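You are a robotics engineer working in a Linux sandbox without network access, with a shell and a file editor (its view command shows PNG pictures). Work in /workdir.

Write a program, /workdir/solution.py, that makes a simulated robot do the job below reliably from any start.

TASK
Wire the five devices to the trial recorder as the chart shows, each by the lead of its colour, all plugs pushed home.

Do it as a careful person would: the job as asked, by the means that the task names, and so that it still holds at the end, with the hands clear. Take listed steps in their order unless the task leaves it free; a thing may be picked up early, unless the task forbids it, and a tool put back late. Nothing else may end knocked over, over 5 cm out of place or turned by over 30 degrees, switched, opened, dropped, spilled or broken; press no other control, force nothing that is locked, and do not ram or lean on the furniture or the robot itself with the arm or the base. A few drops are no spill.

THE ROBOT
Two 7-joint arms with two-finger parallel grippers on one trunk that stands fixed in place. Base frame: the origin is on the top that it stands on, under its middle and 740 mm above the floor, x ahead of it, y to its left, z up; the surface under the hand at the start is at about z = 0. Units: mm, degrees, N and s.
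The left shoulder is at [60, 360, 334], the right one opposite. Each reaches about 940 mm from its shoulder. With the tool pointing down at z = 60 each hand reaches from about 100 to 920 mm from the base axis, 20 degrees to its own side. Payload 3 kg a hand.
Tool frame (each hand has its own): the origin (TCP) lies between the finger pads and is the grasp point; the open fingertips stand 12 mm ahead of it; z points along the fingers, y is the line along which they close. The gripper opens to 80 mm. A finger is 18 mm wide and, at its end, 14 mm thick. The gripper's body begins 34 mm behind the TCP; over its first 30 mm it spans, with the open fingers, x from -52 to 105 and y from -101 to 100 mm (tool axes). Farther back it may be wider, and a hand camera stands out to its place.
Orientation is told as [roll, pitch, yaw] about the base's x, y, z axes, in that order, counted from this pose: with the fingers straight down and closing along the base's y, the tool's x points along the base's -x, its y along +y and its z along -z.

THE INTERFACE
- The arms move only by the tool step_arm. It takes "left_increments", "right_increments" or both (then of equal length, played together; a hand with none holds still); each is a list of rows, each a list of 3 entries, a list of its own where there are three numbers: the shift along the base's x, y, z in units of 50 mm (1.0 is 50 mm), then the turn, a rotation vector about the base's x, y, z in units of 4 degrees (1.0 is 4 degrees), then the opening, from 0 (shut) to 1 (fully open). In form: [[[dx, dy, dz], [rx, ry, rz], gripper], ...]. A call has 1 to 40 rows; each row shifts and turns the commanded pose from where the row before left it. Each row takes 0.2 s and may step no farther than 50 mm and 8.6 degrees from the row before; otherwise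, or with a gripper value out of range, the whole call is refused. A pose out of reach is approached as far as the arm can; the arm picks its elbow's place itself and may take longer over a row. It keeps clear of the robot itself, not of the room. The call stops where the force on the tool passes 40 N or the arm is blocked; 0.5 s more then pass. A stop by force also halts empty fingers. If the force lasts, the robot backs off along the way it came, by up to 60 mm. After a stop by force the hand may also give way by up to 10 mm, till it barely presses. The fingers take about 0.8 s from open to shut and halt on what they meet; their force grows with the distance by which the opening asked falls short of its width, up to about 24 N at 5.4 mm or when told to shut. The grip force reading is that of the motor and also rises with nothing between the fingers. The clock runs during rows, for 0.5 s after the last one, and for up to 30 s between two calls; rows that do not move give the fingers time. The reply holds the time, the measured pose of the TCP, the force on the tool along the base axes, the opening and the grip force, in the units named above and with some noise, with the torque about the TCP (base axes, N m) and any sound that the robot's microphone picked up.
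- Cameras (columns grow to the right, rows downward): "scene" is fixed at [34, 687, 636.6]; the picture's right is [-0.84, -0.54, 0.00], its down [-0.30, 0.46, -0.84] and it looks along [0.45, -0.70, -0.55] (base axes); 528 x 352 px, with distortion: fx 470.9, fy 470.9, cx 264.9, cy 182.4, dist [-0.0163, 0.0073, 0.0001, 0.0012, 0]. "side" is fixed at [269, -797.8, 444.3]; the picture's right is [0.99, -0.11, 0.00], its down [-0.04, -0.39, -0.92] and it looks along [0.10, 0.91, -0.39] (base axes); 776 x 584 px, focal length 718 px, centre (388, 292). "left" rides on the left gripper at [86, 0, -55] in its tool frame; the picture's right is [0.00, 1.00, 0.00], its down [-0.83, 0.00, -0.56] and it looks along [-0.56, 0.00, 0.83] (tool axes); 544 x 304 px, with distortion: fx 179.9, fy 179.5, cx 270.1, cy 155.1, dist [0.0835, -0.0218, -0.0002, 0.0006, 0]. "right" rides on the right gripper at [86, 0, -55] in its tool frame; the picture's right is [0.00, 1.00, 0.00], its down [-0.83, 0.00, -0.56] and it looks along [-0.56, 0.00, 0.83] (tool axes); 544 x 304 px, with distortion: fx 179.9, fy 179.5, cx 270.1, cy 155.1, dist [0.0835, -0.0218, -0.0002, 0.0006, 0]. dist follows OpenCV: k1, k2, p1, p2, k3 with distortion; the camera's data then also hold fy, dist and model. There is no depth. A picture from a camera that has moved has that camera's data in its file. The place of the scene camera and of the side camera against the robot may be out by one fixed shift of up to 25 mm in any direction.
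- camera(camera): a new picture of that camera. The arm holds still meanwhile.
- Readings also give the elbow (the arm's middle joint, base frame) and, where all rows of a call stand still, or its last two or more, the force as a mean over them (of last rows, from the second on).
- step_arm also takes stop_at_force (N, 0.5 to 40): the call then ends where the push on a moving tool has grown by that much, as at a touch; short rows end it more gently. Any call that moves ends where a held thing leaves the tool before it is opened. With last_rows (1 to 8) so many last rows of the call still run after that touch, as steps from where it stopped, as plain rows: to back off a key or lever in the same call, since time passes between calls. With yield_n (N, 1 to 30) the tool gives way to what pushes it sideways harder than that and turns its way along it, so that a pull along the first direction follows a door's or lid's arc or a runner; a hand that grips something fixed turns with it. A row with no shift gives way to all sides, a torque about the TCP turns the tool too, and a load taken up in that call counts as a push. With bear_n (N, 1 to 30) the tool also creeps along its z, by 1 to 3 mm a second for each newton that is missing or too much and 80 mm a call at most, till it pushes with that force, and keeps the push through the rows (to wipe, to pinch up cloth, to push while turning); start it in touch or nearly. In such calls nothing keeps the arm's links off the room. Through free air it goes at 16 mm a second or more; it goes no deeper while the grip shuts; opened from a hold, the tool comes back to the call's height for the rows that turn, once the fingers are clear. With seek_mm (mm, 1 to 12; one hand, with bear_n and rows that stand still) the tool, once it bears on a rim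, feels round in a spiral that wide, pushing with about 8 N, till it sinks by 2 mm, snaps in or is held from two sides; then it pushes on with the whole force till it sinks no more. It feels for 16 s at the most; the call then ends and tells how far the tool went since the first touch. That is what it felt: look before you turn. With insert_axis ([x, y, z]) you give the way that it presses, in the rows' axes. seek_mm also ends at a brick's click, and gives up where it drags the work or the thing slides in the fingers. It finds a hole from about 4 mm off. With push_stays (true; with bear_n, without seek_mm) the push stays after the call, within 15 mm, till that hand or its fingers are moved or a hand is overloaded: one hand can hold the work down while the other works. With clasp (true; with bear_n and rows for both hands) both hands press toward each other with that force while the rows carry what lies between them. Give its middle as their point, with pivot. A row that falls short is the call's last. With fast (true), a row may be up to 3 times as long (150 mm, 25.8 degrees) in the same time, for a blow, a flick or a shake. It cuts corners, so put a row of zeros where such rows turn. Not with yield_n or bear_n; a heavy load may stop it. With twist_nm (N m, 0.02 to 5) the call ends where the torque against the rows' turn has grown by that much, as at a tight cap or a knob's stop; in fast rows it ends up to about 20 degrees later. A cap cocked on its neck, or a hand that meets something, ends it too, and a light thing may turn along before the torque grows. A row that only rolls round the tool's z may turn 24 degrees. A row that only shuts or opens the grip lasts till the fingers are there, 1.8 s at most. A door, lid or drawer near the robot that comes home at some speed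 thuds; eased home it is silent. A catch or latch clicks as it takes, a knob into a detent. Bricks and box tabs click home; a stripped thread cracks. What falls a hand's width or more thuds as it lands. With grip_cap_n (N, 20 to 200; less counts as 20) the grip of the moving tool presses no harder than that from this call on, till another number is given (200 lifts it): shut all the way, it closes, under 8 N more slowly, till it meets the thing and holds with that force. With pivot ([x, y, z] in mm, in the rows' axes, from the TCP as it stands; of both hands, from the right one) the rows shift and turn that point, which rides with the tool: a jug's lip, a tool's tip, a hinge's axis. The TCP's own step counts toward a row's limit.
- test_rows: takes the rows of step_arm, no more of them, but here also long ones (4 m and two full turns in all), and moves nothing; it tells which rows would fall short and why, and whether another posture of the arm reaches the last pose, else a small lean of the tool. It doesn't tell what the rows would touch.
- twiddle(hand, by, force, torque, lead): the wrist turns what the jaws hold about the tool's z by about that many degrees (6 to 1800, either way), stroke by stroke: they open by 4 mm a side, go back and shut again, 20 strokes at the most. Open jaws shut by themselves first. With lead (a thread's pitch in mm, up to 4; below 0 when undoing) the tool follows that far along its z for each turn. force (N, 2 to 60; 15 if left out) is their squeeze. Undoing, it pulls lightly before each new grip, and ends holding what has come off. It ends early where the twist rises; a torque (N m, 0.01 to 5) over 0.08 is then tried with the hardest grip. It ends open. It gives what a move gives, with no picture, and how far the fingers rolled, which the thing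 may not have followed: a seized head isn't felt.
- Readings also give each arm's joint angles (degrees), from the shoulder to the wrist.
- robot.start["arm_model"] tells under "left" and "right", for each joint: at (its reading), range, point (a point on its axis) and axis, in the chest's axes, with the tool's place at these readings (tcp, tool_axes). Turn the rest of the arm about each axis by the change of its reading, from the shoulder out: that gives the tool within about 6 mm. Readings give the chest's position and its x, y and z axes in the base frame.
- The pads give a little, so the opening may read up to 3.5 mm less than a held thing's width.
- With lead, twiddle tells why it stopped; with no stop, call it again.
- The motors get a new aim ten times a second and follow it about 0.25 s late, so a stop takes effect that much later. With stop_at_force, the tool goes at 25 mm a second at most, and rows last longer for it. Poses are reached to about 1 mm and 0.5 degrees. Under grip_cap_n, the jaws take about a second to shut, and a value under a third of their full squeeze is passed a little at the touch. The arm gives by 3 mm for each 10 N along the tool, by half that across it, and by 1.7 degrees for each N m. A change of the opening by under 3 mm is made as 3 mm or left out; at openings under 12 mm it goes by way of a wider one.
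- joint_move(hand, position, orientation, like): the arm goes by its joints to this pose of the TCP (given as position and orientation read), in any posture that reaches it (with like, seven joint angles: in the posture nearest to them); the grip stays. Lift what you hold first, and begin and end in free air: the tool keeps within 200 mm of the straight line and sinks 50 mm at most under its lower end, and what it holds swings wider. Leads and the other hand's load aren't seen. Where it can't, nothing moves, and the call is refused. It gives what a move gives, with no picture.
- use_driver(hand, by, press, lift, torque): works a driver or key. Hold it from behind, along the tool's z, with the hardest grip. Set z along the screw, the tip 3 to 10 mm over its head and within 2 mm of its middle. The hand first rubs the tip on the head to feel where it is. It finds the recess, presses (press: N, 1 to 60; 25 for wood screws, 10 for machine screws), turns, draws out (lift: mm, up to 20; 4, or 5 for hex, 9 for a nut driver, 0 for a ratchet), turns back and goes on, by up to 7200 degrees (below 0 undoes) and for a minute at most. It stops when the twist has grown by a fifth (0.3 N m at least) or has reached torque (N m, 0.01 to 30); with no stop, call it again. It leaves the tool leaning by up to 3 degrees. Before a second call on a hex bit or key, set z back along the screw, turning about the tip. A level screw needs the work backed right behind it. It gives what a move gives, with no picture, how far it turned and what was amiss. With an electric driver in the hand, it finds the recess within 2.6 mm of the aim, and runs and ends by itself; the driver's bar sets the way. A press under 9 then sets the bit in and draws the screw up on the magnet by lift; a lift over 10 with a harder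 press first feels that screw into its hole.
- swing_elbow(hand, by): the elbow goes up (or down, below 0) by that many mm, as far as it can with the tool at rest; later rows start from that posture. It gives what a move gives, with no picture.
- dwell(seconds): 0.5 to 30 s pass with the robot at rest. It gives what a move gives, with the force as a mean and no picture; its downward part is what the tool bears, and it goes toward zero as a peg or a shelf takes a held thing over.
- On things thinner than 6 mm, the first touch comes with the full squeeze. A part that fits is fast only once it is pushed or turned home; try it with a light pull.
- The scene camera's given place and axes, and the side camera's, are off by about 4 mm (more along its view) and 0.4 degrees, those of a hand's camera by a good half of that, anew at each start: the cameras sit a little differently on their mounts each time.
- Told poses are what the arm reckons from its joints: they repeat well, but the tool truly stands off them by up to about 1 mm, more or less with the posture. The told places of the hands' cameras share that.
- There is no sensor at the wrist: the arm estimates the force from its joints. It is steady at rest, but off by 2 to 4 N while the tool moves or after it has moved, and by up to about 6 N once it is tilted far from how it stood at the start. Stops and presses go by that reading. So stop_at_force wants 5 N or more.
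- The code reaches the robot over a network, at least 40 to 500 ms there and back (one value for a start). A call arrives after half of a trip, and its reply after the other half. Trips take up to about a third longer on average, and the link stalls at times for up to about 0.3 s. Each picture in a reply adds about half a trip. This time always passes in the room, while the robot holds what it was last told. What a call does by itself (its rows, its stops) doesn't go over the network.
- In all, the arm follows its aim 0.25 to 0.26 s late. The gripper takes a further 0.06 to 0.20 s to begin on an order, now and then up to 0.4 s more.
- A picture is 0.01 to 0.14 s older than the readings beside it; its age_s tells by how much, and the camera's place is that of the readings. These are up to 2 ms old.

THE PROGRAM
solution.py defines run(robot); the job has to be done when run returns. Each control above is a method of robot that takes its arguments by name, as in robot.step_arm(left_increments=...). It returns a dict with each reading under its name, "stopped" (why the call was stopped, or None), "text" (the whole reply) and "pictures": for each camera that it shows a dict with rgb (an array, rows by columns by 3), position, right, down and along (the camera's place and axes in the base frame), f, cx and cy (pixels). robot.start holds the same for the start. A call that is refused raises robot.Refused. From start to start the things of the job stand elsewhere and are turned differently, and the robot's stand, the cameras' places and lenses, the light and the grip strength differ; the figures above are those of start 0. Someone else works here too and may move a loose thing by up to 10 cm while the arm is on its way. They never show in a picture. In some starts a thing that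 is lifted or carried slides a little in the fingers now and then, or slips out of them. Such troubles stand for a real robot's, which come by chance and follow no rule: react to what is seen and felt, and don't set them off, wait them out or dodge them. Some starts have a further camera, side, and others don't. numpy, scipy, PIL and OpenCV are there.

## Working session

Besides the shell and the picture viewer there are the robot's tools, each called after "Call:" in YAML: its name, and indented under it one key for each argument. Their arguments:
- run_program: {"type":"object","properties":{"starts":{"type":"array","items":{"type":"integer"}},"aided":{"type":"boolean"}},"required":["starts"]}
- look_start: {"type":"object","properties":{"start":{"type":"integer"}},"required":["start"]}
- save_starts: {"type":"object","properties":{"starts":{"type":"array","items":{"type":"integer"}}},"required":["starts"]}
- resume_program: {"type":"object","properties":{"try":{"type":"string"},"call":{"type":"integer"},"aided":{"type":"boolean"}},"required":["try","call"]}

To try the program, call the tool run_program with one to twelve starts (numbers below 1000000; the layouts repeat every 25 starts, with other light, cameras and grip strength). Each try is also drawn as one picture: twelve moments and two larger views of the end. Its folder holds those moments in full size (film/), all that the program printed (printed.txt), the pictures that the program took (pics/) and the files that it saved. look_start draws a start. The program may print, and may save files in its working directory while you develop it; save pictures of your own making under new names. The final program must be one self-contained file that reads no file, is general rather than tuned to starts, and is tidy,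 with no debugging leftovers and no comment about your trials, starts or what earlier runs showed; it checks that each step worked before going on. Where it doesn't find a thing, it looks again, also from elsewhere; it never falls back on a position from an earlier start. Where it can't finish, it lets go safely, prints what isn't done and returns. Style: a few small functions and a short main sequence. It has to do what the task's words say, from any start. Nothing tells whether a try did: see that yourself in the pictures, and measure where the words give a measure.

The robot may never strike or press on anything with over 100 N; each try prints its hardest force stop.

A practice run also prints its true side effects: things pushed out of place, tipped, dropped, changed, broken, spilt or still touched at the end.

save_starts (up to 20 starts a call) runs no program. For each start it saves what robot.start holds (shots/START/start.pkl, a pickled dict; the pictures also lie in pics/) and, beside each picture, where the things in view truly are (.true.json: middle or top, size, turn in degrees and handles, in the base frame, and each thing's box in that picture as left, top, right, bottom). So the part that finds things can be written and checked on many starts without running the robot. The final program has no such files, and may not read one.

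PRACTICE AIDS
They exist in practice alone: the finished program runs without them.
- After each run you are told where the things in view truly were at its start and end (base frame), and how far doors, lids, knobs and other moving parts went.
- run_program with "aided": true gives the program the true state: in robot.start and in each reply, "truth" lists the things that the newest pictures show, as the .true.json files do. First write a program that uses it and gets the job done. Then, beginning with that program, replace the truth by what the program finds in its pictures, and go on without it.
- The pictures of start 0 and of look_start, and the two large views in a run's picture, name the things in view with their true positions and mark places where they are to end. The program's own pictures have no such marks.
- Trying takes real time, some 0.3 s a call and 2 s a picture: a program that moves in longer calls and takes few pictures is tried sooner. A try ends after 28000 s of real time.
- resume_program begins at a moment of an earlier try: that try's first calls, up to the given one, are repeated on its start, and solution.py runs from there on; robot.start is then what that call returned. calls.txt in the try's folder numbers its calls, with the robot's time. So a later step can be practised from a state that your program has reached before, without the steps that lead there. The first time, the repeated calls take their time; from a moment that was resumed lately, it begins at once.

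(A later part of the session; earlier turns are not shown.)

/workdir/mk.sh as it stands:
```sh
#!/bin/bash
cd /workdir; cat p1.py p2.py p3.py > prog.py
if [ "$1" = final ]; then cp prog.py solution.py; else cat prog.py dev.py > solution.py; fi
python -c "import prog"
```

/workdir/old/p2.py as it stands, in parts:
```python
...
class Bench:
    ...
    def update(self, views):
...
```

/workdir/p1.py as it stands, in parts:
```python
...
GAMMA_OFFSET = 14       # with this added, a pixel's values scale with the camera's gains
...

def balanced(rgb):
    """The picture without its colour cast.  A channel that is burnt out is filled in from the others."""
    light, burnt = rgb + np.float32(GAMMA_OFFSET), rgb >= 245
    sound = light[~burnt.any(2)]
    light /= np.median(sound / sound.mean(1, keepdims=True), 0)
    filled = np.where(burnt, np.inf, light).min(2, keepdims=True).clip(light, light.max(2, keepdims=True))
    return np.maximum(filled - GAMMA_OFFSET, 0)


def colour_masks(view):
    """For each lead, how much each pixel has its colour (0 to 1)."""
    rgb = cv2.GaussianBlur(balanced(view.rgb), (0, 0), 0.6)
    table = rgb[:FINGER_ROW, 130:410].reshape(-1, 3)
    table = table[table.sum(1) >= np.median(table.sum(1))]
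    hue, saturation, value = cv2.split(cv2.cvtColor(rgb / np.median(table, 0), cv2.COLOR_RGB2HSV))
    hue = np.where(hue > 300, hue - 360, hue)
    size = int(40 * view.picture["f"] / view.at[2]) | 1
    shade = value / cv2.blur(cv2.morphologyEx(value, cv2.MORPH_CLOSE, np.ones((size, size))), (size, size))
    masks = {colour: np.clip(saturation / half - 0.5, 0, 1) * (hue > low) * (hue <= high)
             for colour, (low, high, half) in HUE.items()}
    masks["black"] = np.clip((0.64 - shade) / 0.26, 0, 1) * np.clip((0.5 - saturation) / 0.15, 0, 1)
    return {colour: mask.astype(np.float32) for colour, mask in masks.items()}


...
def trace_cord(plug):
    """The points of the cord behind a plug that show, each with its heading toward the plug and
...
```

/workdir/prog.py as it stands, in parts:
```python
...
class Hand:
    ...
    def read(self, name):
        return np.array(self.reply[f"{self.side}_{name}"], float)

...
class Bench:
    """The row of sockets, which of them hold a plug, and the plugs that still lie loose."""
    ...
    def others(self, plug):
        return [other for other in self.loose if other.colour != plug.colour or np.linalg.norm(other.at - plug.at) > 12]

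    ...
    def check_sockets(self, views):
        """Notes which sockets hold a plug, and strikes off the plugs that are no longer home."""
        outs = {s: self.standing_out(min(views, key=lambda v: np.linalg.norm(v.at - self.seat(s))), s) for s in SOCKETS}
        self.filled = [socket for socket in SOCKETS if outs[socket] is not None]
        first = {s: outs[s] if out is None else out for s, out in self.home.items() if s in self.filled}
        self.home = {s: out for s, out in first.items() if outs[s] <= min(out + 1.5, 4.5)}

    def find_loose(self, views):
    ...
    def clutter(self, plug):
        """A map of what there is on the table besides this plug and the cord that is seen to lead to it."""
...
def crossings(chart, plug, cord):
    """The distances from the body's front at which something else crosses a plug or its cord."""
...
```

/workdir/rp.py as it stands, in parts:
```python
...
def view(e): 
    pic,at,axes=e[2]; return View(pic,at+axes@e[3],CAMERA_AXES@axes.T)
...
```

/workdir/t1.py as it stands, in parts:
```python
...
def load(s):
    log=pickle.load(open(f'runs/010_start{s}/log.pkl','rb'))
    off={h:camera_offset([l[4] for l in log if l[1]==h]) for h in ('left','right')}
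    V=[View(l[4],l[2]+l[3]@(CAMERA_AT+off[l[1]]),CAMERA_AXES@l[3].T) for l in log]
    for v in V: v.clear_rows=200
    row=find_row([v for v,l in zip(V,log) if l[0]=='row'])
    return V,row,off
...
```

```bash
cd /workdir && cat p2.py
```

```text
# ---------------------------------------------------------------- moving

class Hand:
    """One arm with its gripper and its camera."""

    def __init__(self, robot, side):
        self.robot, self.side, self.sign = robot, side, 1 if side == "left" else -1
        self.reply, self.opening, self.camera, self.heard = robot.start, 80.0, CAMERA_AT, ""

    def read(self, name):
        return np.array(self.reply[f"{self.side}_{name}"], float)

    @property
    def at(self):
        return self.read("position")

    @property
    def pose(self):
        return Pose(self.at, Rotation.from_euler("xyz", self.read("orientation"), degrees=True).as_matrix() @ DOWN)

    def play(self, steps, **options):
        """Runs these (shift, turn) steps and tells whether nothing stopped them."""
        rows = [[(shift / 50).tolist(), (turn / 4).tolist(), self.opening / 80] for shift, turn in steps]
        for first in range(0, len(rows), 40):
            self.reply = self.robot.step_arm(**{f"{self.side}_increments": rows[first:first + 40]}, **options)
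            self.heard += self.reply.get("heard", "")
            if self.reply["stopped"]:
                return False
        return True

    def go(self, *poses, step=45, **options):
        steps = []
        for start, end in zip((self.pose, *poses), poses):
            shift, turn = end.at - start.at, Rotation.from_matrix(end.axes @ start.axes.T).as_rotvec(degrees=True)
            count = int(max(np.linalg.norm(shift) / step, np.linalg.norm(turn) / 8)) + 1
            steps += [(shift / count, turn / count)] * count + [STILL]
        return self.play(steps + [STILL], **options)

    def shift(self, by):
        return self.go(self.pose.moved(by))

    def set_opening(self, opening):
        self.opening = float(opening)
        self.play([STILL] * 3)

    def place(self, picture, pose):
        return View(picture, pose.at + pose.axes @ self.camera, CAMERA_AXES @ pose.axes.T)

    def shoot(self):
        return self.robot.camera(camera=self.side)["pictures"][self.side], self.pose

    def look(self):
        return self.place(*self.shoot())

    def unfold(self, pose):
        """Goes by the joints to the posture most like the arm's first one.  The hand swings wide on the way."""
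        angles = Rotation.from_matrix(pose.axes @ DOWN).as_euler("xyz", degrees=True)
        with suppress(self.robot.Refused):
            self.reply = self.robot.joint_move(hand=self.side, position=[*pose.at[:2].tolist(), 400],
                                               orientation=angles.tolist(), like=self.robot.start[f"{self.side}_joint angles"])
            self.reply = self.robot.swing_elbow(hand=self.side, by=100)
        self.go(pose)

    def rise(self, x, y, z=280, lean=-20):
        """Goes to a place over the hand's own side of the table and tells whether it got there."""
        pose = Pose(np.array([x, self.sign * y, z], float), attitude(0, lean))
        if self.go(pose) and z > ALL_CLEAR:
            if self.at[2] < ALL_CLEAR:      # an arm that is folded up has to reach out first
                self.go(Pose(np.r_[400, self.at[1:]], self.pose.axes), pose)
            if self.at[2] < ALL_CLEAR:      # a wrist that has turned over rises only leaning ahead
                for _ in range(3):
                    self.go(Pose(self.at, attitude(0, 35)))
                    self.go(Pose(np.r_[self.at[:2], 400], attitude(0, 35)))
            if self.at[2] > ALL_CLEAR and abs(self.read("joint angles")[[2, 4]]).max() > 55:
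                self.unfold(pose)
        return np.linalg.norm(self.at - pose.at) < 20

    def strain(self, pose):
        """A cost for poses too near the shoulder, too far from it, or with the wrist turned too far.
        The wrist turns farther inward than outward."""
        arm = pose.at - 207 * pose.axes[:, 2] - [60, 360 * self.sign, 334]
        near = 315 - np.hypot(arm[..., 0], arm[..., 1])
        cost = 2 * np.maximum(0, near) + 5 * np.maximum(0, near - 20) + 0.05 * abs(arm[..., 1])
        cost += 20 * np.maximum(0, np.linalg.norm(arm, axis=-1) - 750)
        return cost + 8 * np.maximum(0, abs(pose.yaw - bearing(arm.T).T + 40 * self.sign) - 150)


def hand_points(opening):
    """Points all over the gripper, in the tool's axes."""
    side = opening / 2
    finger = np.r_[sheet([-9, 0, 9], [side, side + 14], [12, 0, -12]).reshape(-1, 3),
                   sheet([-9, 9], side + 30, [-14, -22]).reshape(-1, 3)]
    return np.r_[finger, finger * [1, -1, 1], GRIPPER_BODY]


GRIPPER_BODY = np.concatenate([sheet(*axes).reshape(-1, 3) for axes in (
    ([-25, 25], np.linspace(-102, 102, 11), [-34, -64, -94]), ([-52, -38], [-20, 0, 20], [-34, -52, -70, -88, -104]),
    ([70, 105], [-25, 25], [-50, -80]), ([-45, 45], [-45, 0, 45], [-130, -180]))])


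def clearance(points, boxes):
    """The least distance of these points from boxes given by middle, axes and half size."""
    middles, axes, halves = boxes
    inside = np.einsum("bij,pbj->pbi", axes, points[:, None] - middles)
    return (abs(inside) - halves).max(2).min()


# ---------------------------------------------------------------- the state of the job

def sockets_for(colour):
    return [socket for socket in SOCKETS if CHART[socket.label] == colour]


def on_table(chart, points):
    """The values of a map of the table under these points."""
    cells = (points[..., :2] - TABLE[0, 0, :2]) / 2
    return map_coordinates(chart, np.moveaxis(cells, -1, 0), order=1)


def cells(points):
    """The places of these points in a map of the table, as OpenCV draws them."""
    return ((points[:, 1::-1] - TABLE[0, 0, 1::-1]) / 2).round().astype(np.int32)


def course(row, colour):
    """A map of the distance from the line on which a lead will lie once both of its plugs are in;
    it is negative between that line and the row."""
    a, b = (socket.along for socket in sockets_for(colour))
    half = abs(a - b) / 2
    depth = 60 + np.sqrt(155 ** 2 - (half - 28) ** 2)
    line = np.array([[0, half], [-60, half], [-depth, 28], [-depth, -28], [-60, -half], [0, -half]])
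    line, blank = [cells(line + row[:2] + [0, (a + b) / 2])], np.ones(TABLE.shape[:2], np.uint8)
    distance = 2 * cv2.distanceTransform(cv2.polylines(blank.copy(), line, False, 0), cv2.DIST_L2, 5)
    return np.where(cv2.fillPoly(blank, line, 0), distance, -distance)


class Bench:
    """The row of sockets, which of them hold a plug, and the plugs that still lie loose."""

    def __init__(self, row):
        self.row, self.filled, self.loose, self.views, self.cords = row, [], [], [], {}
        self.courses = {colour: course(row, colour) for colour in KIND}
        self.order = ()     # the order in which the remaining leads are meant to be done
        self.home = {}      # for each plug that snapped in: how far out it looked just after
        self.tried = []     # the grasps that have not led to a plug in a socket
        self.laid = []      # the colour and the spot of each plug that was laid down again

    def mouth(self, socket):
        return self.row + [0, socket.along, SOCKET_HEIGHT]

    def seat(self, socket):
        return self.mouth(socket) - [BODY / 2, 0, 0]

    def free(self, colour):
        return [socket for socket in sockets_for(colour) if socket not in self.filled]

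    def others(self, plug):
        return [other for other in self.loose if other.colour != plug.colour or np.linalg.norm(other.at - plug.at) > 12]

    def obstacles(self, plug):
        boxes = [(box.mean(0) + self.row, np.eye(3), np.ptp(box, axis=0) / 2) for box in FITTINGS]
        boxes += [(self.mouth(s) - [22, 0, 0], np.eye(3), [22, 10, 8]) for s in self.filled]
        boxes += [(other.at, turned(other.yaw), np.array([BODY, *KIND[other.colour][:2]]) / 2) for other in self.others(plug)]
        return [np.array(part) for part in zip(*boxes)]

    def visible(self, view):
        """The pixels in which a loose plug could show."""
        hidden = view.cover([corners(*box) for box in FITTINGS[:4] + self.row])
        for socket in self.filled:
            hidden |= view.cover(solids(CHART[socket.label], self.seat(socket), 0)[:2], 2)
        hidden[FINGER_ROW:] = True
        return ~hidden

    def standing_out(self, view, socket):
        """How far the socket's plug stands out of it, or None if there is no plug in it."""
        colour, seat = CHART[socket.label], self.seat(socket)
        outs = np.arange(-5, KIND[colour].tip + 14, 0.5)
        draw = comparison(view, True, colour, seat - [KIND[colour].tip / 2, 0, 0])
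        fits = [agreement(*draw(seat - [out, 0, 0], 0)) for out in outs]
        out = outs[np.argmax(fits)]
        return out if max(fits) > 0.55 and out < KIND[colour].tip + 3 else None

    def check_sockets(self, views):
        """Notes which sockets hold a plug, and strikes off the plugs that are no longer home."""
        outs = {s: self.standing_out(min(views, key=lambda v: np.linalg.norm(v.at - self.seat(s))), s) for s in SOCKETS}
        self.filled = [socket for socket in SOCKETS if outs[socket] is not None]
        first = {s: outs[s] if out is None else out for s, out in self.home.items() if s in self.filled}
        self.home = {s: out for s, out in first.items() if outs[s] <= min(out + 1.5, 4.5)}

    def find_loose(self, views):
        self.loose = []
        for colour in KIND:
            seen = [plug for view in views if self.free(colour) for plug in find_plugs(view, self.visible(view), colour)]
            apart = []
            for plug in sorted(seen, key=lambda p: np.linalg.norm(p.view.at - p.at) / 500 - p.fit):
                if all(np.linalg.norm(plug.at - p.at) > (12 if plug.view is p.view else 17) for p in apart):
                    apart.append(plug)
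            self.loose += apart[:len(self.free(colour))]
        self.views = views
        self.map_cords(views)

    def map_cords(self, views):
        """For each lead, a map of where its cord lies or hangs, as far as all these views agree."""
        heights = np.arange(3, 34, 3)
        votes = {colour: np.full((len(heights), *TABLE.shape[:2]), np.nan, np.float32) for colour in KIND}
        for view in views:
            visible, close = self.visible(view), view.close
            grow = 5 if close else 2
            plugs = view.cover([solid for plug in self.loose for solid in solids(*plug[:3])], grow)
            places = [view.project(TABLE + height * UP).astype(np.float32) for height in heights]
            for colour, mask in view.masks.items():
                seen = 2 * cv2.medianBlur(mask, 5) - 0.7 if close else mask * (2.5 if colour == "black" else 6) - 0.3
                seen = cv2.dilate(seen.clip(0, 1), np.ones((3, 3) if close else (2, 2)))
                own = view.cover([solid for plug in self.loose if plug.colour == colour for solid in solids(*plug[:3])], grow)
                seen[~visible | own | plugs & (colour == "black")] = np.nan
                beneath = np.where(plugs & (seen < 0.5), np.nan, seen)
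                for layer, uv, height in zip(votes[colour], places, heights):
                    vote = cv2.remap(beneath if height < 5 else seen, uv, None, cv2.INTER_NEAREST, borderValue=np.nan)
                    np.fmin(layer, np.where(view.oblique & (vote > 0.5), np.nan, vote), out=layer)
        self.cords = {colour: np.nan_to_num(layers[:1 if len(self.free(colour)) == 2 else None]).max(0)
                      for colour, layers in votes.items()}

    def clutter(self, plug):
        """A map of what there is on the table besides this plug and the cord that is seen to lead to it."""
        traced = np.array([plug.at] + [at for at, _, _ in trace_cord(plug)])
        own = cv2.polylines(self.cords[plug.colour].copy(), [cells(traced)], False, 0, 10)
        chart = np.max([own] + [cord for colour, cord in self.cords.items() if colour != plug.colour], 0)
        seated = [(CHART[socket.label], self.seat(socket), 0) for socket in self.filled]
        for other in self.others(plug) + seated:
            for solid in solids(*other[:3]):
                cv2.fillConvexPoly(chart, cv2.convexHull(cells(solid)), 1)
        return chart

    def overdrawn(self, colour, points, spare):
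        """By how much a lead with one plug in would be too short to reach these points with this much to spare."""
        reaches = [np.linalg.norm(points - self.mouth(s), axis=-1) for s in sockets_for(colour) if s in self.filled]
        return np.maximum(0, sum(reaches) + spare - LEAD)

    def shuts_in(self, socket, plug):
        """Whether a plug in this socket would keep the fingers from this loose one."""
        depth = plug.at[0] - self.row[0] + 80
        return depth > 0 and abs(plug.at[1] - self.mouth(socket)[1]) < max(38, depth)


# ---------------------------------------------------------------- choosing a grasp

def pinch(between, yaw, lean):
    """The pose whose fingers close on this point with their tips just off the table."""
    height = 12 * np.cos(np.radians(lean)) + 9 * np.sin(np.radians(lean)) + min(1.5, between[2] / 4)
    axes = attitude(yaw, lean)
    return Pose(between + axes[:, 2] * (height - between[2]) / axes[2, 2], axes)


def lane(bench, pose, height=75):
    """The pose raised and drawn back to where the hand can move along the row and turn."""
    x = bench.row[0] - np.interp(abs(pose.yaw), [0, 70, 100, 180], [66, 136, 136, 200])
    return Pose(np.array([min(pose.at[0], x), pose.at[1], height]), pose.axes)


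def aloft(bench, pose):
    """The pose high over the lane, leaning back where there is room so that the arm needn't fold up."""
    at = lane(bench, pose, 135).at
    lean = max(-20, (at[0] - bench.row[0] + 66) / 3)
    return Pose(at, attitude(pose.yaw, lean if abs(pose.yaw) < 100 else -lean))


def handles(plug, cord):
    """Where a plug can be held: the point, the heading and width there, the distance from the
    body's front, and the hand's turns against that heading and its leans that will do."""
    for hold in (11, 16, 21, 26):
        skews = (0, -12, 12, -28, 28, 180) if hold == 16 else (0, -12, 12)
        yield plug.at - (hold - BODY / 2) * heading(plug.yaw), plug.yaw, KIND[plug.colour].width, hold, skews, (10, 16, 22, 27)
    for at, yaw, hold in cord:
        yield at, yaw, CORD, hold, (0, -25, 25, -50, 50, 180), (6,)


def crossings(chart, plug, cord):
    """The distances from the body's front at which something else crosses a plug or its cord."""
    kind, found = KIND[plug.colour], []
    straight = [(plug.at - (d - BODY / 2) * heading(plug.yaw), plug.yaw, d) for d in np.arange(-kind.tip - 2, 50, 3)]
    for at, yaw, distance in straight + [(at + d * heading(yaw), yaw, hold - d) for at, yaw, hold in cord for d in (3, 0, -3)]:
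        half = kind.width / 2 if 0 <= distance <= BODY else CORD
        patch = on_table(chart, at + sheet(np.arange(-4, 5), [-half - 5, -half / 2, 0, half / 2, half + 5], 0) @ turned(yaw))
        if max(patch[4, 1:4].max(), patch[:, [0, 4]].max(0).min()) > 0.5:
            found.append(distance)
    return np.array(found, float)


def way_out(bench, chart, plug, crossed, between, along, width, hold):
    """The shift that draws a plug, held here, out from under what crosses it, and a cost for what
    might catch on the way and for drawing the lead taut."""
    last = crossed[crossed < hold].max(initial=-np.inf)
    back = np.clip(last + KIND[plug.colour].tip + 10, 70 * (hold > SHORT_HOLD), 130)
    swept = sheet(-np.linspace(12, 12 + back, 40), np.linspace(-1, 1, 9) * (width / 2 + 12), 0) @ turned(along) + between
    cost = 1500 * any(abs(crossed - hold) < 11) + 300 * (last > BODY + 3) + 0.5 * back
    end = between - back * heading(along)
    if end[0] > max(between[0], bench.row[0] - 90):
        return np.zeros(3), cost + (np.inf if hold > SHORT_HOLD else 1000)
    cost += 20 * bench.overdrawn(plug.colour, end, hold)
    return end - between, cost + 700 * (back > 0) * on_table(chart, swept).max()


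def crowding(chart, pose, opening):
    """A cost for cords under the fingers, and a higher one for a cord that they would take in between them."""
    def strip(across):
        return on_table(chart, sheet(np.linspace(-12, 12, 13), np.r_[across, -across], 10) @ pose.axes.T + pose.at)

    under, between = strip(opening / 2 + np.arange(15)).mean(), strip(np.linspace(0, opening / 2, 16)).max(1).mean()
    return 300 * np.tanh(under / 0.15) + 600 * np.clip(3 * between - 0.3, 0, 1)


def grasps(bench, plug, hands):
    """All ways to take this plug that keep the hand clear of everything rigid, each with a cost."""
    boxes, chart, cord = bench.obstacles(plug), bench.clutter(plug), trace_cord(plug)
    crossed = crossings(chart, plug, cord)
    maybe_two = sum(other.colour == plug.colour for other in bench.loose) < len(bench.free(plug.colour))
    failed = [old for old in bench.tried if np.linalg.norm(old.plug.at - plug.at) < 12]
    for between, along, width, hold, skews, leans in handles(plug, cord):
        back, risk = way_out(bench, chart, plug, crossed, between, along, width, hold)
        for skew, lean, spare in product(skews, leans, (6, 13)):
            yaw, slant = wrap(along + skew), abs(np.sin(np.radians(skew)))
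            pose, opening = pinch(between, yaw, lean), max(13, width + spare + 34 * slant)
            points = hand_points(opening) @ pose.axes.T + pose.at
            above = points + 20 * UP
            room = clearance(np.r_[points, above, above + (lane(bench, pose).at - pose.at - 20 * UP) / 2], boxes)
            if room < 2 or abs(yaw) > (100 if skew == 180 else 170) or risk == np.inf:
                continue
            cost = risk + crowding(chart, pose, opening) * (2 if width == CORD else 1)
            cost += 250 * slant + 12 * max(0, 7 - room) + 2 * lean + 2 * abs(hold - 16) - 3 * spare
            cost += max(0, abs(yaw) - 45) + 200 * (skew == 180) + 400 * (maybe_two and width != CORD)
            cost += sum(200 * (old.width == width) + 100 * (abs(old.hold - hold) < 12) for old in failed)
            for hand in hands:
                strain = max(hand.strain(pose), hand.strain(pose.moved(back)))
                yield Grasp(cost + strain, hand, plug, pose, skew, lean, hold, width, opening, back, None, False)


def on_edge(grasp):
    """Whether the plug is held standing on its narrow side."""
    return CORD < grasp.width < KIND[grasp.plug.colour].width


def seated_pose(bench, grasp, socket):
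    """Where the hand stands when the plug that it took is home in this socket."""
    rise = grasp.pose.at[2] - KIND[grasp.plug.colour].height / 2
    back = grasp.hold + rise * np.tan(np.radians(grasp.lean))
    return Pose(bench.mouth(socket) + [-back, 0, rise], attitude(0, grasp.lean))


def cheapest(options):
    return min(options, default=None, key=lambda option: option.cost)


def best_grasp(bench, ways, socket):
    """The best of these ways for a plug that is meant for this socket or, without one, is only in the way."""
    moves = sum(old.plug.colour == way.plug.colour and not old.direct for old in bench.tried for way in ways[:1])
    options = [way._replace(cost=way.cost + 500 + 100 * moves, socket=socket) for way in ways]
    for way in ways:
        if socket and way.skew != 180 and way.width != CORD and way.lean >= socket.lean and way.hold >= socket.hold:
            cost = way.cost + way.hand.strain(lane(bench, seated_pose(bench, way, socket)))
            options.append(way._replace(cost=cost, socket=socket, direct=True))
    return cheapest(options)


# ---------------------------------------------------------------- choosing the next plug

def along_plug(colour, at, yaw):
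    """Points along a lying plug, from behind its sleeve to the middle of its tip."""
    return at[..., None, :] + np.linspace(-34, (BODY + KIND[colour].tip) / 2, 8)[:, None] * heading(yaw)


def end_cost(bench, plug, socket):
    """A cost for dragging the lead's other plug along, or for crossing over it."""
    for other in bench.others(plug):
        if other.colour == plug.colour:
            side, goal = np.sign(plug.at[1] - other.at[1]), bench.mouth(socket)[1]
            crossed = socket != max(sockets_for(plug.colour), key=lambda s: side * s.along)
            over = np.clip(45 - side * (goal - other.at[1]), 0, 100)
            return 900 * crossed + 5 * over + 0.6 * abs(goal - plug.at[1]) + 400 * bench.shuts_in(socket, other)
    return 0


def destination(bench, plug):
    return min(bench.free(plug.colour), key=lambda socket: end_cost(bench, plug, socket))


def burial(bench, colour, points, socket):
    """How surely the finished lead of this colour would cover a plug along these points (0 to 1).
    One that it only cuts off from its socket counts in part."""
    distance, goal = on_table(bench.courses[colour], points), on_table(bench.courses[colour], bench.seat(socket)[None])
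    return np.maximum(np.clip((34 - abs(distance).min(-1)) / 18, 0, 1), 0.4 * (distance.max(-1) < 0) * (goal[0] > 0))


def harm(bench, colour, plug):
    shut_in = any(bench.shuts_in(socket, plug) for socket in bench.free(colour))
    return max(shut_in, burial(bench, colour, along_plug(*plug[:3]), destination(bench, plug)))


def lead_orders(bench):
    """For each lead, the cost of the best order that starts with it, and that order."""
    colours, best = [colour for colour in KIND if bench.free(colour)], {}
    harms = {(a, b): sum(harm(bench, a, plug) for plug in bench.loose if plug.colour == b) for a, b in permutations(colours, 2)}
    for order in permutations(colours):
        cost = 300 * sum(harms[pair] for pair in combinations(order, 2)) + 1500 * len(bench.free(order[0]))
        cost += 100 * sum(old.plug.colour == order[0] for old in bench.tried)
        best[order[0]] = min(best.get(order[0], (np.inf,)), (cost, order))
    return best


def in_the_way(bench, grasp, plug):
    if plug.colour == grasp.plug.colour:
        return plug is not grasp.plug and bench.shuts_in(grasp.socket, plug)
    lead = [own for own in bench.loose if own.colour == grasp.plug.colour]
    return harm(bench, grasp.plug.colour, plug) > 0.55 and not any(rides_on(plug, own) for own in lead)


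def free_spot(bench, hands, grasp):
    """A bare place near the plug that no earlier lead will cover, from which a hand can bring it to its socket."""
    plug, spots, clutter = grasp.plug, TABLE[::2, ::2], bench.clutter(grasp.plug)
    socket = grasp.socket or destination(bench, plug)
    start, leaning = plug.at + grasp.back + 80 * on_edge(grasp) * heading(plug.yaw), attitude(0, max(10, socket.lean))
    lying, path = along_plug(plug.colour, spots, 0), np.linspace(start, spots, 40, axis=2)
    distance = np.linalg.norm(spots - start, axis=2)
    cost = distance + (distance / 14) ** 2 + 0.2 * abs(spots[..., 1] - bench.mouth(socket)[1])
    cost += 0.7 * np.maximum(0, start[0] - spots[..., 0]) + 8 * np.maximum(0, spots[..., 0] - bench.row[0] + 88 + 45 * on_edge(grasp))
    cost += 20 * np.maximum(0, abs(spots[..., 1] - bench.row[1]) - 470)
    cost += 2500 * on_table(cv2.GaussianBlur(clutter, (0, 0), 8), lying[:, :, 2:]).max(2)
    cost += 300 * on_table(cv2.dilate(clutter, np.ones((3, 3))), path[:, :, 4:]).max(2)
    cost += grasp.hand.strain(Pose(spots - [grasp.hold - BODY / 2, 0, 0], attitude(0, grasp.lean)))
    cost += np.min([hand.strain(Pose(spots, leaning)) + hand.strain(Pose(bench.seat(socket), leaning)) for hand in hands], 0)
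    cost += sum(150 * np.exp(-((spots - old) ** 2).sum(2) / 800) for colour, old in bench.laid if colour == plug.colour)
    for weight, colour in zip((600, 150, 150, 150), takewhile(lambda c: c != plug.colour, bench.order)):
        cost += weight * burial(bench, colour, lying, socket)
    cost += 5 * bench.overdrawn(plug.colour, spots, 100)
    for other in bench.others(plug):
        if other.colour == plug.colour:
            cost += 200 * ((spots[..., 1] > other.at[1]) != (plug.at[1] > other.at[1]))
    return spots[np.unravel_index(cost.argmin(), cost.shape)]


def choose(bench, hands):
    """The next grasp: on the plug whose turn it is, or first on one that it would drag along or that its lead would bury."""
    orders, options = lead_orders(bench), []
    ways = [(plug, found) for plug in bench.loose if (found := list(grasps(bench, plug, hands)))]
    for plug, found in ways:
        for socket in bench.free(plug.colour):
            grasp = best_grasp(bench, found, socket)
            options.append(grasp._replace(cost=grasp.cost + orders[plug.colour][0] + end_cost(bench, plug, socket)))
    if not options:
        return None
    grasp = cheapest(options)
    bench.order = orders[grasp.plug.colour][1]
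    rider = cheapest([best_grasp(bench, found, destination(bench, plug)) for plug, found in ways if rides_on(plug, grasp.plug)])
    if rider and rider.cost < 1800:
        return rider
    rescues = [best_grasp(bench, found, None) for plug, found in ways if grasp.direct and in_the_way(bench, grasp, plug)]
    return cheapest([rescue for rescue in rescues if rescue.cost < 1300 and not in_the_way(
        bench, grasp, rescue.plug._replace(at=free_spot(bench, hands, rescue), yaw=0))]) or grasp
```

```bash
cd /workdir && cat p3.py; cat rp.py; cat wb2.py; cat wb3.py; nproc
```

```text
# ---------------------------------------------------------------- handling one plug

def hover(bench, grasp):
    """Brings the hand over the grasp, with the plug in sight of its camera."""
    hand, ahead = grasp.hand, heading(grasp.pose.yaw)
    at = grasp.pose.at + max(0, (grasp.plug.at - grasp.pose.at) @ ahead - 35) * ahead
    pose = lane(bench, Pose(at, attitude(grasp.pose.yaw, max(10, grasp.lean))))
    hand.opening = grasp.opening
    hand.go(aloft(bench, pose), pose)


def aim(bench, grasp):
    """Corrects the grasp from a close look; None if the plug isn't there any more."""
    hand, plug = grasp.hand, grasp.plug
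    for _ in range(3):
        hover(bench, grasp)
        if grasp.hold > 110:
            return grasp
        view = hand.look()
        seen = fit_plug(view, bench.visible(view), plug.colour, grasp.plug.at)
        if seen.fit < 0.7 or np.linalg.norm(seen.at - plug.at) > 18:
            return grasp if grasp.width == CORD else None
        bench.loose = bench.others(plug) + [seen]
        bench.map_cords(bench.views + [view])
        hovered, grasp = grasp, best_grasp(bench, list(grasps(bench, seen, [hand])), grasp.socket)
        if grasp is None or abs(wrap(seen.yaw - hovered.plug.yaw)) < 20:
            return grasp
    return None


def tip_over(bench, hand, colour, spot):
    """Rolls the plug that was laid here on its narrow side flat, with the edge of the shut fingertips on its top."""
    kind, side = KIND[colour], (-1) ** sum(laid == colour for laid, _ in bench.laid)
    hand.opening = 0.0
    hand.go(lane(bench, Pose(spot, attitude(0, 10))))
    view = hand.look()
    for plug in find_plugs(view, bench.visible(view), colour):
        if np.linalg.norm(plug.at - spot) < 35 and (kind is SQUARE or plug.at[2] == kind.width / 2):
            across, yaw = side * heading(plug.yaw + 90), (plug.yaw + 45) % 90 - 45
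            half = 9 if abs(across @ heading(yaw)) > 0.5 else 14
            foot = pinch(plug.at * [1, 1, 0] + (kind.height / 2 + half - 5) * across, yaw, 0)
            arc = [foot.moved((kind.width + 1) * (np.sin(a) * across + np.cos(a) * UP)) for a in np.radians([-12, 5, 25, 45, 55])]
            hand.go(arc[0].moved(10 * UP), step=20)
            hand.go(*arc, step=4, stop_at_force=25)
            hand.shift(25 * UP)
            return let_go(bench, hand, 0)


def take(bench, grasp):
    """Takes the plug and lifts it, or only drags it clear by its cord.  Gives the grasp as it came
    out, or None with the hand empty."""
    hand, pose, kind = grasp.hand, grasp.pose, KIND[grasp.plug.colour]
    hand.opening = opening = grasp.opening
    hand.go(lane(bench, pose), pose.moved(20 * UP), step=25)
    hand.go(pose, step=8, stop_at_force=14)
    if np.linalg.norm(hand.at - pose.at) < 4:
        hand.set_opening(0)
        width, held = hand.read("grip_width"), grasp._replace(pose=Pose(hand.at, pose.axes))
        if grasp.width != CORD and abs(width - kind.height + 0.7) < 1.2 and not kind.round:
            held = held._replace(width=kind.height, direct=False)
        out = held.pose.moved(5 * UP + grasp.back)
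        holds = max(1.2, held.width - 2.8) < width < (5.6 if held.width == CORD else held.width - 0.5 * kind.round)
        if holds and grasp.hold > SHORT_HOLD:
            hand.go(out, step=20, stop_at_force=7)
            opening = RELEASE
        elif holds:
            if hand.go(out, lane(bench, out, 90 if held.direct else 45), step=20, **GENTLY):
                return held
            if hand.read("grip_width") > 1:
                hand.go(Pose(np.r_[(hand.at + pose.at)[:2] / 2, pose.at[2] + 3], pose.axes), step=10, **GENTLY)
    let_go(bench, hand, opening)
    return None


def let_go(bench, hand, opening):
    """Opens the fingers and rises.  If a cord hangs on them, gives it slack and sweeps along the row to shed it."""
    hand.set_opening(opening)
    low = hand.pose.moved([-10, 0, 22])
    for sweep in (0, 130, -260, 0):
        if hand.go(low, aloft(bench, low), step=25, stop_at_force=8):
            return
        hand.opening = 60.0
        slack = 50 * heading(bearing(hand.read("ft_force") + [3, 0, 0])) + [0, sweep, 0]
        low = lane(bench, Pose(hand.at + slack, attitude(0, 15)), 55)


def lay(bench, grasp, spot):
    """Lays the plug down on this spot, turned toward the row as far as the wrist allows.  One that
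    stands on its narrow side keeps its heading, since a bend in its cord would hold it upright."""
    hand, flip = grasp.hand, 180 * (grasp.skew == 180)
    bench.laid.append((grasp.plug.colour, spot))
    yaw = grasp.pose.yaw if on_edge(grasp) else -80 * np.sign(grasp.plug.yaw) if flip else 0
    between = spot - (grasp.hold - BODY / 2) * heading(yaw + flip) + min(grasp.width / 2, grasp.plug.at[2]) * UP
    pose = pinch(between, yaw, grasp.lean)
    height = pose.at[2] + 2
    if not hand.go(lane(bench, pose, max(hand.at[2], 45)), step=20, **GENTLY):
        pose = Pose(0.8 * hand.at + 0.2 * grasp.pose.at, hand.pose.axes)
    hand.go(lane(bench, pose, height), step=10, **GENTLY)
    let_go(bench, hand, RELEASE + 12 * on_edge(grasp))
    if on_edge(grasp):
        tip_over(bench, hand, grasp.plug.colour, spot)


def push(hand, limit, most=28):
    """Pushes toward the row in small steps, giving way sideways; True once the plug snaps."""
    while "snap" not in hand.reply.get("heard", ""):
        force = hand.read("ft_force")
        if force[0] < -most or hand.at[0] > limit or not hand.shift([2.5, *(0.2 * force[1:])]):
            return "snap" in hand.reply.get("heard", "")
    return True


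def ease_off(hand):
    """Takes the load off the arm, which has given way to it."""
    hand.shift([0.3 * min(hand.read("ft_force")[0], 0), 0, 0])


def plug_in(bench, grasp):
    """Carries the plug to its socket, feels it in and pushes; False if it is still in the hand."""
    hand, socket, kind = grasp.hand, grasp.socket, KIND[grasp.plug.colour]
    seated = seated_pose(bench, grasp, socket)
    ready = seated.moved([-kind.tip - 6, 0, 0])
    if not hand.go(lane(bench, ready, 90), lane(bench, ready, ready.at[2]), step=20, **GENTLY):
        return False
    hand.go(ready, step=20)
    for reach in (5, 8):
        hand.go(ready)
        if hand.read("grip_width") < kind.width - 4 or np.linalg.norm(hand.at - ready.at) > 4:
            break
        hand.play([STILL] * 2, bear_n=14, seek_mm=reach, insert_axis=[1, 0, 0])
        engaged = hand.at[0] > seated.at[0] - kind.tip / 2 - 2 and np.linalg.norm((hand.at - seated.at)[1:]) < 4.5
        snapped = push(hand, seated.at[0] + 7, 28 if engaged else 20)
        ease_off(hand)
        if snapped:
            bench.home[socket] = None
        if engaged or snapped:
            let_go(bench, hand, kind.width + 12)
            return True
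        hand.shift([ready.at[0] - hand.at[0], 0, 0])
    hand.go(ready.moved([-4, 0, 0]), lane(bench, ready), step=15)
    return False


def pull_out(bench, hands, hand, socket):
    """With the fingers at the back of a plug that sticks askew: draws it out and lays it down."""
    colour, (x, y, z), mouth = CHART[socket.label], hand.at, bench.mouth(socket)
    kind = KIND[colour]
    hand.set_opening(kind.width + 16)
    hand.go(Pose(np.array([min(x + 20, mouth[0] - 30), (y + mouth[1]) / 2, z]), hand.pose.axes), step=6, **GENTLY)
    hand.set_opening(0)
    hand.go(hand.pose.moved([-kind.tip - 5, 0, 0]), step=10)
    hand.heard = ""     # this plug's pop is no sign that another has come loose
    hand.go(lane(bench, hand.pose), step=20, **GENTLY)
    plug = Plug(colour, np.r_[hand.at[:2], kind.height / 2], 0, 1, bench.views[0])
    held = Grasp(0, hand, plug, hand.pose, 0, 22, 26, kind.width, 0, np.zeros(3), socket, False)
    lay(bench, held, free_spot(bench, hands, held))


def press_home(bench, hands, socket):
    """Pushes a plug that sits in its socket from behind, the fingers on either side of its sleeve.
    One that won't go home is taken out, to be put in anew."""
    kind, stop = KIND[CHART[socket.label]], Pose(bench.mouth(socket) + [-44, 0, 6], attitude(0, 22))
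    hand, behind = min(hands, key=lambda h: h.strain(stop)), stop.moved([-kind.tip / 2 - 6, 0, 0])
    make_way(hands, hand)
    hand.opening = 24.0
    hand.go(aloft(bench, behind), lane(bench, behind), step=25)
    leeway = 3.2 if socket in bench.home else 2
    looked = bench.home.pop(socket, None)
    for _ in range(2):
        if not hand.go(behind, step=10, **GENTLY):
            break
        hand.set_opening(10)
        hand.go(stop, step=5, stop_at_force=6)
        home = push(hand, stop.at[0] + 4, 14 if kind.round else 28) or hand.at[0] > stop.at[0] - leeway
        ease_off(hand)
        if home:
            bench.home[socket] = looked
            break
    else:
        return pull_out(bench, hands, hand, socket)
    let_go(bench, hand, 24)


def handle(bench, hands, grasp):
    """Plugs the chosen plug in, or else lays it where it can be taken better."""
    make_way(hands, grasp.hand)
    aimed = aim(bench, grasp)
    bench.tried.append(aimed or grasp)
    held = aimed and take(bench, aimed)
    if held and held.direct and plug_in(bench, held):
        bench.tried = [old for old in bench.tried if old.plug.colour != held.plug.colour]
    elif held:
        lay(bench, held, free_spot(bench, hands, held))


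# ---------------------------------------------------------------- the main sequence

def make_way(hands, busy):
    for hand in hands:
        if hand is not busy:
            hand.rise(*PARKED)


def look_for_row(hands):
    """Calibrates the cameras on pictures taken along the row, and finds the row in them."""
    shots = {hand: [] for hand in hands}
    for x, z in ((430, 125), (400, 140), (370, 125)):
        for hand in hands:
            make_way(hands, hand)
            hand.rise(x - 30, 330)
            shots[hand].append(hand.shoot())
            for y in (330, 190, 50):
                hand.rise(x, y, z, 5)
                shots[hand].append(hand.shoot())
            hand.camera = CAMERA_AT + camera_offset([shot[0] for shot in shots[hand]])
        row = find_row([hand.place(*shot) for hand in hands for shot in shots[hand][-3:]])
        if row is not None:
            return row
    return None


def look_over(bench, hands, outlook):
    """A view from each hand that gets to this outlook."""
    for hand in sorted(hands, key=lambda h: h.at[2]):
        hand.opening = 80.0
        if not hand.rise(*outlook):
            let_go(bench, hand, 80)
            hand.rise(*OUTLOOKS[0])
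    return [hand.look() for hand in hands if hand.at[2] > outlook[2] - 20]


def survey(bench, hands):
    """Finds all ten plugs, from further places if need be, and checks that the seated ones are still
    home.  False if the table could not be seen."""
    views, seated = look_over(bench, hands, OUTLOOKS[0]), len(bench.home)
    if len(views) < len(hands):
        return False
    bench.check_sockets(views)
    if any("pop" in hand.heard for hand in hands) and len(bench.home) == seated:
        bench.home.clear()
    for hand in hands:
        hand.heard = ""
    bench.find_loose(views)
    for outlook in OUTLOOKS[1:]:
        if len(bench.filled) + len(bench.loose) < len(SOCKETS):
            bench.find_loose(bench.views + look_over(bench, hands, outlook))
    return True


def wire(bench, hands):
    """Works until every plug is home or nothing more can be done."""
    presses = 0
    for _ in range(50):
        if not survey(bench, hands):
            continue
        unsure = [socket for socket in bench.filled if socket not in bench.home]
        if unsure and presses < 3:
            presses += 1
            for socket in unsure:
                press_home(bench, hands, socket)
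        elif bench.loose and (grasp := choose(bench, hands)):
            presses = 0
            handle(bench, hands, grasp)
        else:
            return
    survey(bench, hands)


def run(robot):
    hands = [Hand(robot, "left"), Hand(robot, "right")]
    row = look_for_row(hands)
    if row is None:
        print("Not done: the sockets were not found, so nothing is wired.")
        return
    bench = Bench(row)
    wire(bench, hands)
    for socket in bench.filled:     # a tug on a cord can ease a plug out a little, so all are pressed once more
        press_home(bench, hands, socket)
    wire(bench, hands)
    for socket in SOCKETS:
        if socket not in bench.home:
            print(f"Not done: the {CHART[socket.label]} plug is not home in the {socket.unit}'s {socket.label} socket.")
# replay a survey offline:  python rp.py 012_start0 pic
from prog import *
import prog,sys,time
from dv import shots
from mont import mont
class R: start={}
hands=[Hand(R,'left'),Hand(R,'right')]
def view(e): 
    pic,at,axes=e[2]; return View(pic,at+axes@e[3],CAMERA_AXES@axes.T)
def state(run,k):
    EV,ST=shots(run)[:2]; st=[s for s in ST if s[0]<=k][-1]
    b=Bench(st[1]); b.home={SOCKETS[i]:None for i in st[3]}
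    V=[view(e) for e in EV[st[0]:st[0]+2]]; b.check_sockets(V); b.find_loose(V)
    for _ in range(2):
        if len(b.filled)+len(b.loose)<10 and len(EV)>st[0]+len(V)+1: V=[view(e) for e in EV[st[0]:st[0]+len(V)+2]]; b.find_loose(V)
    return b,V,EV
def g_(g): return g and "%s %s (%.0f,%.0f) yaw%.0f skew%d lean%d hold%d op%.0f cost%.0f -> %s" % (g.hand.side, g.plug.colour, *g.plug.at[:2], g.plug.yaw, g.skew, g.lean, g.hold, g.opening, g.cost, ("" if g.direct else "~")+(g.socket.unit[:3] + g.socket.label if g.socket else 'aside')+' back%d'%np.linalg.norm(g.back))
def one(b,p):
    w=list(grasps(b,p,hands)); return cheapest([best_grasp(b,w,s) for s in b.free(p.colour)]) if w else None
def draw(v,b,gs,plugs,spots=(),S=3):
    im=cv2.resize(v.rgb[:,:,::-1],None,fx=S,fy=S,interpolation=cv2.INTER_CUBIC)
    P=lambda p:((v.project(p)+.5)*S).astype(np.int32)
    for p in plugs:
        for s in solids(*p[:3])[:2]: cv2.polylines(im,[cv2.convexHull(P(s))],True,(0,255,255),1)
        for at,y,_ in trace_cord(p): cv2.circle(im,tuple(map(int,P(at))),2,(255,255,255),-1)
    for g in gs:
        if g:
            for sg in (1,-1):
                q=np.array([[-9,g.opening/2*sg,12],[9,g.opening/2*sg,12],[9,(g.opening/2+14)*sg,12],[-9,(g.opening/2+14)*sg,12]])@g.pose.axes.T+g.pose.at
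                cv2.polylines(im,[P(q)],True,(255,0,255),2)
    for s in spots: cv2.drawMarker(im,tuple(map(int,P(s))),(0,0,0),0,14,2)
    return im[:235*S,92*S:452*S][::-1,::-1]
def cmap(b,y):
    im=np.full((*TABLE.shape[:2],3),255.)
    for c,col in dict(green=(0,200,0),blue=(255,0,0),orange=(0,160,255),red=(0,0,255),black=(0,0,0)).items():
        m=b.cords[c][...,None]; im=im*(1-m)+m*np.array(col)
    j=int(np.clip((y+560)/2,135,425)); return cv2.resize(im[10:186,j-135:j+135][::-1,::-1].astype(np.uint8),None,fx=4,fy=4,interpolation=0)
if __name__=='__main__':
    ims=[]
    for a in sys.argv[1:]:
        run,k=a.split(':'); k=int(k); b,V,EV=state(run,k); t=time.time()
        if EV[k][2][1][2]<200:
            v=view(EV[k]); c=EV[k][2][1]; p=min(b.loose,key=lambda p:np.linalg.norm((p.at-c)[:2])); p=fit_plug(v,b.visible(v),p.colour,p.at); b.loose=b.others(p)+[p]; b.map_cords(V+[v]); g=one(b,p)
            print(a,p.fit,g_(g)); ims.append(draw(v,b,[g],[p])); ims.append(cmap(b,p.at[1])); continue
        gs=[one(b,p) for p in b.loose]; print('  CHOICE',g_(choose(b,hands)),b.order)
        print(a,'%.1fs'%(time.time()-t),'home',{s.unit[0]+s.label:o for s,o in b.home.items()})
        for g in gs: print('   ',g_(g))
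        v=view(EV[k]); ims.append(draw(v,b,gs,b.loose,[free_spot(b,hands,g) for g in [choose(b,hands)] if g and not g.direct])); ims.append(cmap(b,v.at[1]))
    mont(ims,'v/a.png',4 if len(ims)>6 else 2,0.45 if len(ims)>6 else 0.7)
import pickle,numpy as np,glob,sys
R=[]
for f in glob.glob('shots/*/start.pkl'):
    s=pickle.load(open(f,'rb'))
    for c,p in s['pictures'].items():
        t=p['rgb'].reshape(-1,3).astype(float); u=t[t.sum(1)>=np.percentile(t.sum(1),70)]; m=np.median(u,0)
        R.append((f.split('/')[1],c,m,(t>=253).mean(0).round(2)))
R.sort(key=lambda r:-r[2].max()/r[2].min()); print(len(R))
for r in R[:6]: print(*r)
R.sort(key=lambda r:-r[3].max()); print()
for r in R[:6]: print(*r)
R.sort(key=lambda r:r[2].max()); print()
for r in R[:4]: print(*r)
from rp import *
import pickle
EV,ST=pickle.load(open('wb127.pkl','rb'))
def paint(v):
    m=np.full((304,544,3),255.)
    for c,col in dict(green=(0,200,0),blue=(255,0,0),orange=(0,160,255),red=(0,0,255),black=(0,0,0)).items():
        k=v.masks[c][...,None]; m=m*(1-k)+k*np.array(col)
    return m[::-1,::-1].astype(np.uint8)
ims=[]
for k in (9,10,33):
    v=view(EV[k]); B=balanced(v.rgb); print(B.dtype); ims.append(np.hstack([v.rgb[::-1,::-1,::-1],(B*.8).clip(0,255).astype(np.uint8)[::-1,::-1,::-1],paint(v)]))
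cv2.imwrite('v/a.png',np.vstack(ims))
for st in ST[:10]:
    b=Bench(st[1]); V=[view(e) for e in EV[st[0]:st[0]+2]]; b.check_sockets(V); b.find_loose(V)
    print(st[0],len(b.filled),' '.join('%s(%.0f,%.0f,%.0f|%.2f|%d)'%(p.colour[:3],*p.at[:2],p.yaw,p.fit,len(crossings(b.clutter(p),p,trace_cord(p)))) for p in b.loose))
2
```

```bash
cd /workdir && python - <<'E'
s=open('p1.py').read()
a=s.index('def balanced(rgb):'); b=s.index('def colour_masks')
s=s[:a]+'''def balanced(rgb):
    """The picture without its colour cast.  The camera records fine detail without colour, so that is
    left as it is; a channel that is burnt out is filled in from the others."""
    light, burnt = rgb + np.float32(GAMMA_OFFSET), rgb >= 245
    grey = cv2.cvtColor(light, cv2.COLOR_RGB2GRAY)
    detail = (grey - cv2.GaussianBlur(grey, (0, 0), 1.1))[..., None]
    cast = np.median((light / grey[..., None])[~burnt.any(2)], 0)
    light = (light - detail) / cast + detail
    filled = np.where(burnt, np.inf, light).min(2, keepdims=True).clip(light, light.max(2, keepdims=True))
    return np.maximum(filled - GAMMA_OFFSET, 0)


'''+s[b:]
open('p1.py','w').write(s)
E
./mk.sh; cat wb.py; cat > wb5.py <<'E'
from rp import *
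import prog,pickle,sys
S=pickle.load(open('wb.pkl','rb')); new=prog.balanced; old=lambda rgb: rgb.astype(np.float32)
keys=sorted(S)[int(sys.argv[1])::2]; out={}
for k in keys:
    run,EV,st=S[k]; r=[]
    for f in (old,new):
        prog.balanced=f
        b=Bench(st[1]); V=[view(e) for e in EV[st[0]:st[0]+2]]; b.check_sockets(V); b.find_loose(V)
        r.append([(p.colour,p.at,p.yaw,p.fit,len(crossings(b.clutter(p),p,trace_cord(p))),len(trace_cord(p))) for p in b.loose])
    out[k]=r
pickle.dump(out,open('/tmp/wb5_%s.pkl'%sys.argv[1],'wb'))
E
time (python wb5.py 0 & python wb5.py 1; wait)
```

```text
import glob,pickle,numpy as np,cv2,os
from dv import shots
S={}
for d in sorted(glob.glob('runs/0[2-5]*_start*')):
    n=int(d.split('start')[1])
    if n in S or not os.path.exists(d+'/dev.pkl') or os.path.getsize(d+'/dev.pkl')>2e8: continue
    try: EV,ST=shots(d[5:])[:2]
    except Exception: continue
    if len(EV)<11 or not ST or ST[0][0]!=8: continue
    S[n]=(d[5:],EV[:14],ST[0])
pickle.dump(S,open('wb.pkl','wb'))
print(len(S))
real	2m49.016s
user	5m4.428s
sys	0m25.265s
```

```bash
cd /workdir && cat > wb6.py <<'E'
import pickle,numpy as np
O={}
for i in (0,1): O.update(pickle.load(open('/tmp/wb5_%d.pkl'%i,'rb')))
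print(len(O))
for j,n in enumerate(('old','new')):
    P=[p for r in O.values() for p in r[j]]
    print(n,len(P),'fit %.3f'%np.mean([p[3] for p in P]),'cross>0',sum(p[4]>0 for p in P),'cross',sum(p[4] for p in P),'trace',sum(p[5] for p in P))
    for c in ('green','blue','orange','red','black'):
        Q=[p for p in P if p[0]==c]; print('   ',c,len(Q),'%.3f'%np.mean([p[3] for p in Q]),sum(p[4]>0 for p in Q),sum(p[4] for p in Q),sum(p[5] for p in Q))
for k,(a,b) in sorted(O.items()):
    d=[]
    for p in a:
        m=[q for q in b if q[0]==p[0] and np.linalg.norm(q[1]-p[1])<8]
        if not m: d.append('lost %s %.0f,%.0f fit%.2f'%(p[0],*p[1][:2],p[3]))
        elif abs((m[0][2]-p[2]+180)%360-180)>12: d.append('turn %s %.0f,%.0f %.0f>%.0f'%(p[0],*p[1][:2],p[2],m[0][2]))
    for p in b:
        if not [q for q in a if q[0]==p[0] and np.linalg.norm(q[1]-p[1])<8]: d.append('new %s %.0f,%.0f fit%.2f'%(p[0],*p[1][:2],p[3]))
    if d: print(k,len(a),len(b),d)
E
python wb6.py
```

```text
95
old 950 fit 0.892 cross>0 479 cross 3855 trace 16028
    green 190 0.886 138 1651 2990
    blue 190 0.894 73 368 3244
    orange 190 0.916 87 675 3393
    red 190 0.895 66 280 3141
    black 190 0.871 115 881 3260
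new 950 fit 0.892 cross>0 463 cross 3661 trace 16035
    green 190 0.888 139 1600 2997
    blue 190 0.898 61 269 3244
    orange 190 0.912 86 687 3394
    red 190 0.890 65 278 3140
    black 190 0.869 112 827 3260
```

```bash
cd /workdir && python wb3.py && python wb2.py
```

```text
float32
float32
float32
8 0 gre(354,74,-10|0.92|5) gre(347,26,-10|0.92|2) blu(337,186,5|0.94|0) blu(341,138,4|0.92|0) ora(401,-93,16|0.91|0) ora(388,-46,17|0.91|1) red(414,-320,-27|0.91|16) red(392,-363,-28|0.92|44) bla(341,-214,7|0.90|7) bla(335,-166,7|0.86|0)
11 0 gre(354,74,-10|0.93|4) gre(347,26,-10|0.93|5) blu(337,186,5|0.93|0) blu(340,137,4|0.92|0) ora(400,-93,16|0.89|0) ora(349,-32,28|0.90|0) red(414,-320,-27|0.91|1) red(392,-363,-28|0.92|4) bla(340,-214,7|0.86|7) bla(334,-167,7|0.85|5)
14 0 gre(354,73,-10|0.92|4) gre(347,26,-10|0.93|0) blu(337,185,4|0.93|0) blu(340,137,4|0.92|0) ora(400,-93,15|0.90|0) ora(312,-15,37|0.90|0) red(414,-320,-27|0.91|1) red(391,-363,-28|0.91|0) bla(340,-214,7|0.89|7) bla(335,-166,7|0.85|7)
17 0 gre(337,75,-13|0.93|11) gre(274,15,-20|0.94|2) blu(337,186,3|0.94|0) blu(338,139,-4|0.92|0) ora(400,-93,16|0.89|1) ora(312,-15,37|0.92|0) red(414,-320,-27|0.91|2) red(391,-363,-28|0.91|0) bla(340,-214,7|0.90|7) bla(334,-167,7|0.87|8)
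20 0 gre(246,102,-14|0.92|0) gre(272,16,-20|0.94|4) blu(337,186,3|0.94|0) blu(338,139,-4|0.92|0) ora(400,-94,16|0.89|0) ora(312,-16,38|0.92|1) red(414,-321,-27|0.91|2) red(392,-364,-28|0.91|1) bla(341,-214,7|0.89|7) bla(335,-167,7|0.85|8)
23 0 gre(245,102,-14|0.93|0) gre(272,16,-20|0.94|2) blu(336,186,3|0.93|0) blu(338,138,-3|0.91|0) ora(397,-93,15|0.90|2) ora(253,-19,42|0.89|2) red(413,-320,-27|0.91|3) red(391,-363,-28|0.91|1) bla(340,-214,7|0.91|7) bla(334,-167,9|0.87|8)
26 0 gre(187,129,7|0.93|0) gre(254,21,-8|0.93|2) blu(337,186,3|0.93|0) blu(338,139,-4|0.91|0) ora(397,-93,15|0.91|0) ora(253,-19,42|0.90|0) red(414,-320,-27|0.92|4) red(391,-363,-28|0.92|18) bla(340,-214,7|0.90|8) bla(334,-167,9|0.88|8)
31 1 gre(188,129,7|0.93|0) gre(255,21,-8|0.93|0) blu(341,137,-16|0.91|0) ora(397,-93,14|0.90|0) ora(254,-19,42|0.89|0) red(413,-320,-27|0.91|2) red(391,-363,-28|0.91|0) bla(340,-214,7|0.89|9) bla(335,-167,9|0.85|7)
34 2 gre(187,129,8|0.93|0) gre(255,21,-8|0.94|1) ora(397,-93,15|0.91|0) ora(253,-19,42|0.89|0) red(414,-320,-27|0.91|3) red(391,-363,-28|0.91|0) bla(335,-167,9|0.90|8) bla(340,-214,7|0.89|8)
37 3 gre(188,128,7|0.92|0) gre(255,21,-8|0.94|1) ora(397,-93,14|0.91|0) ora(257,-15,44|0.87|0) red(392,-361,-40|0.92|0) bla(340,-214,7|0.90|7) bla(335,-167,10|0.86|48)
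180
127 right [ 96. 218. 255.] [0.   0.   0.27]
6 left [227. 191. 164.] [0.01 0.   0.  ]
5018 side [206. 179. 152.] [0.02 0.   0.  ]
5017 right [202. 186. 158.] [0. 0. 0.]
5009 right [175. 158. 137.] [0. 0. 0.]
5002 scene [218. 201. 177.] [0.01 0.01 0.  ]

127 right [ 96. 218. 255.] [0.   0.   0.27]
5012 right [255. 255. 254.] [0.26 0.24 0.21]
11 right [254. 253. 234.] [0.17 0.15 0.07]
5012 side [245. 249. 251.] [0.05 0.11 0.13]
2 right [249. 236. 217.] [0.12 0.05 0.  ]
20 left [232. 241. 239.] [0.   0.08 0.08]

21 right [132. 125. 116.] [0. 0. 0.]
5010 scene [137. 137. 136.] [0. 0. 0.]
19 scene [146. 142. 130.] [0. 0. 0.]
5000 left [148. 149. 141.] [0. 0. 0.]
```

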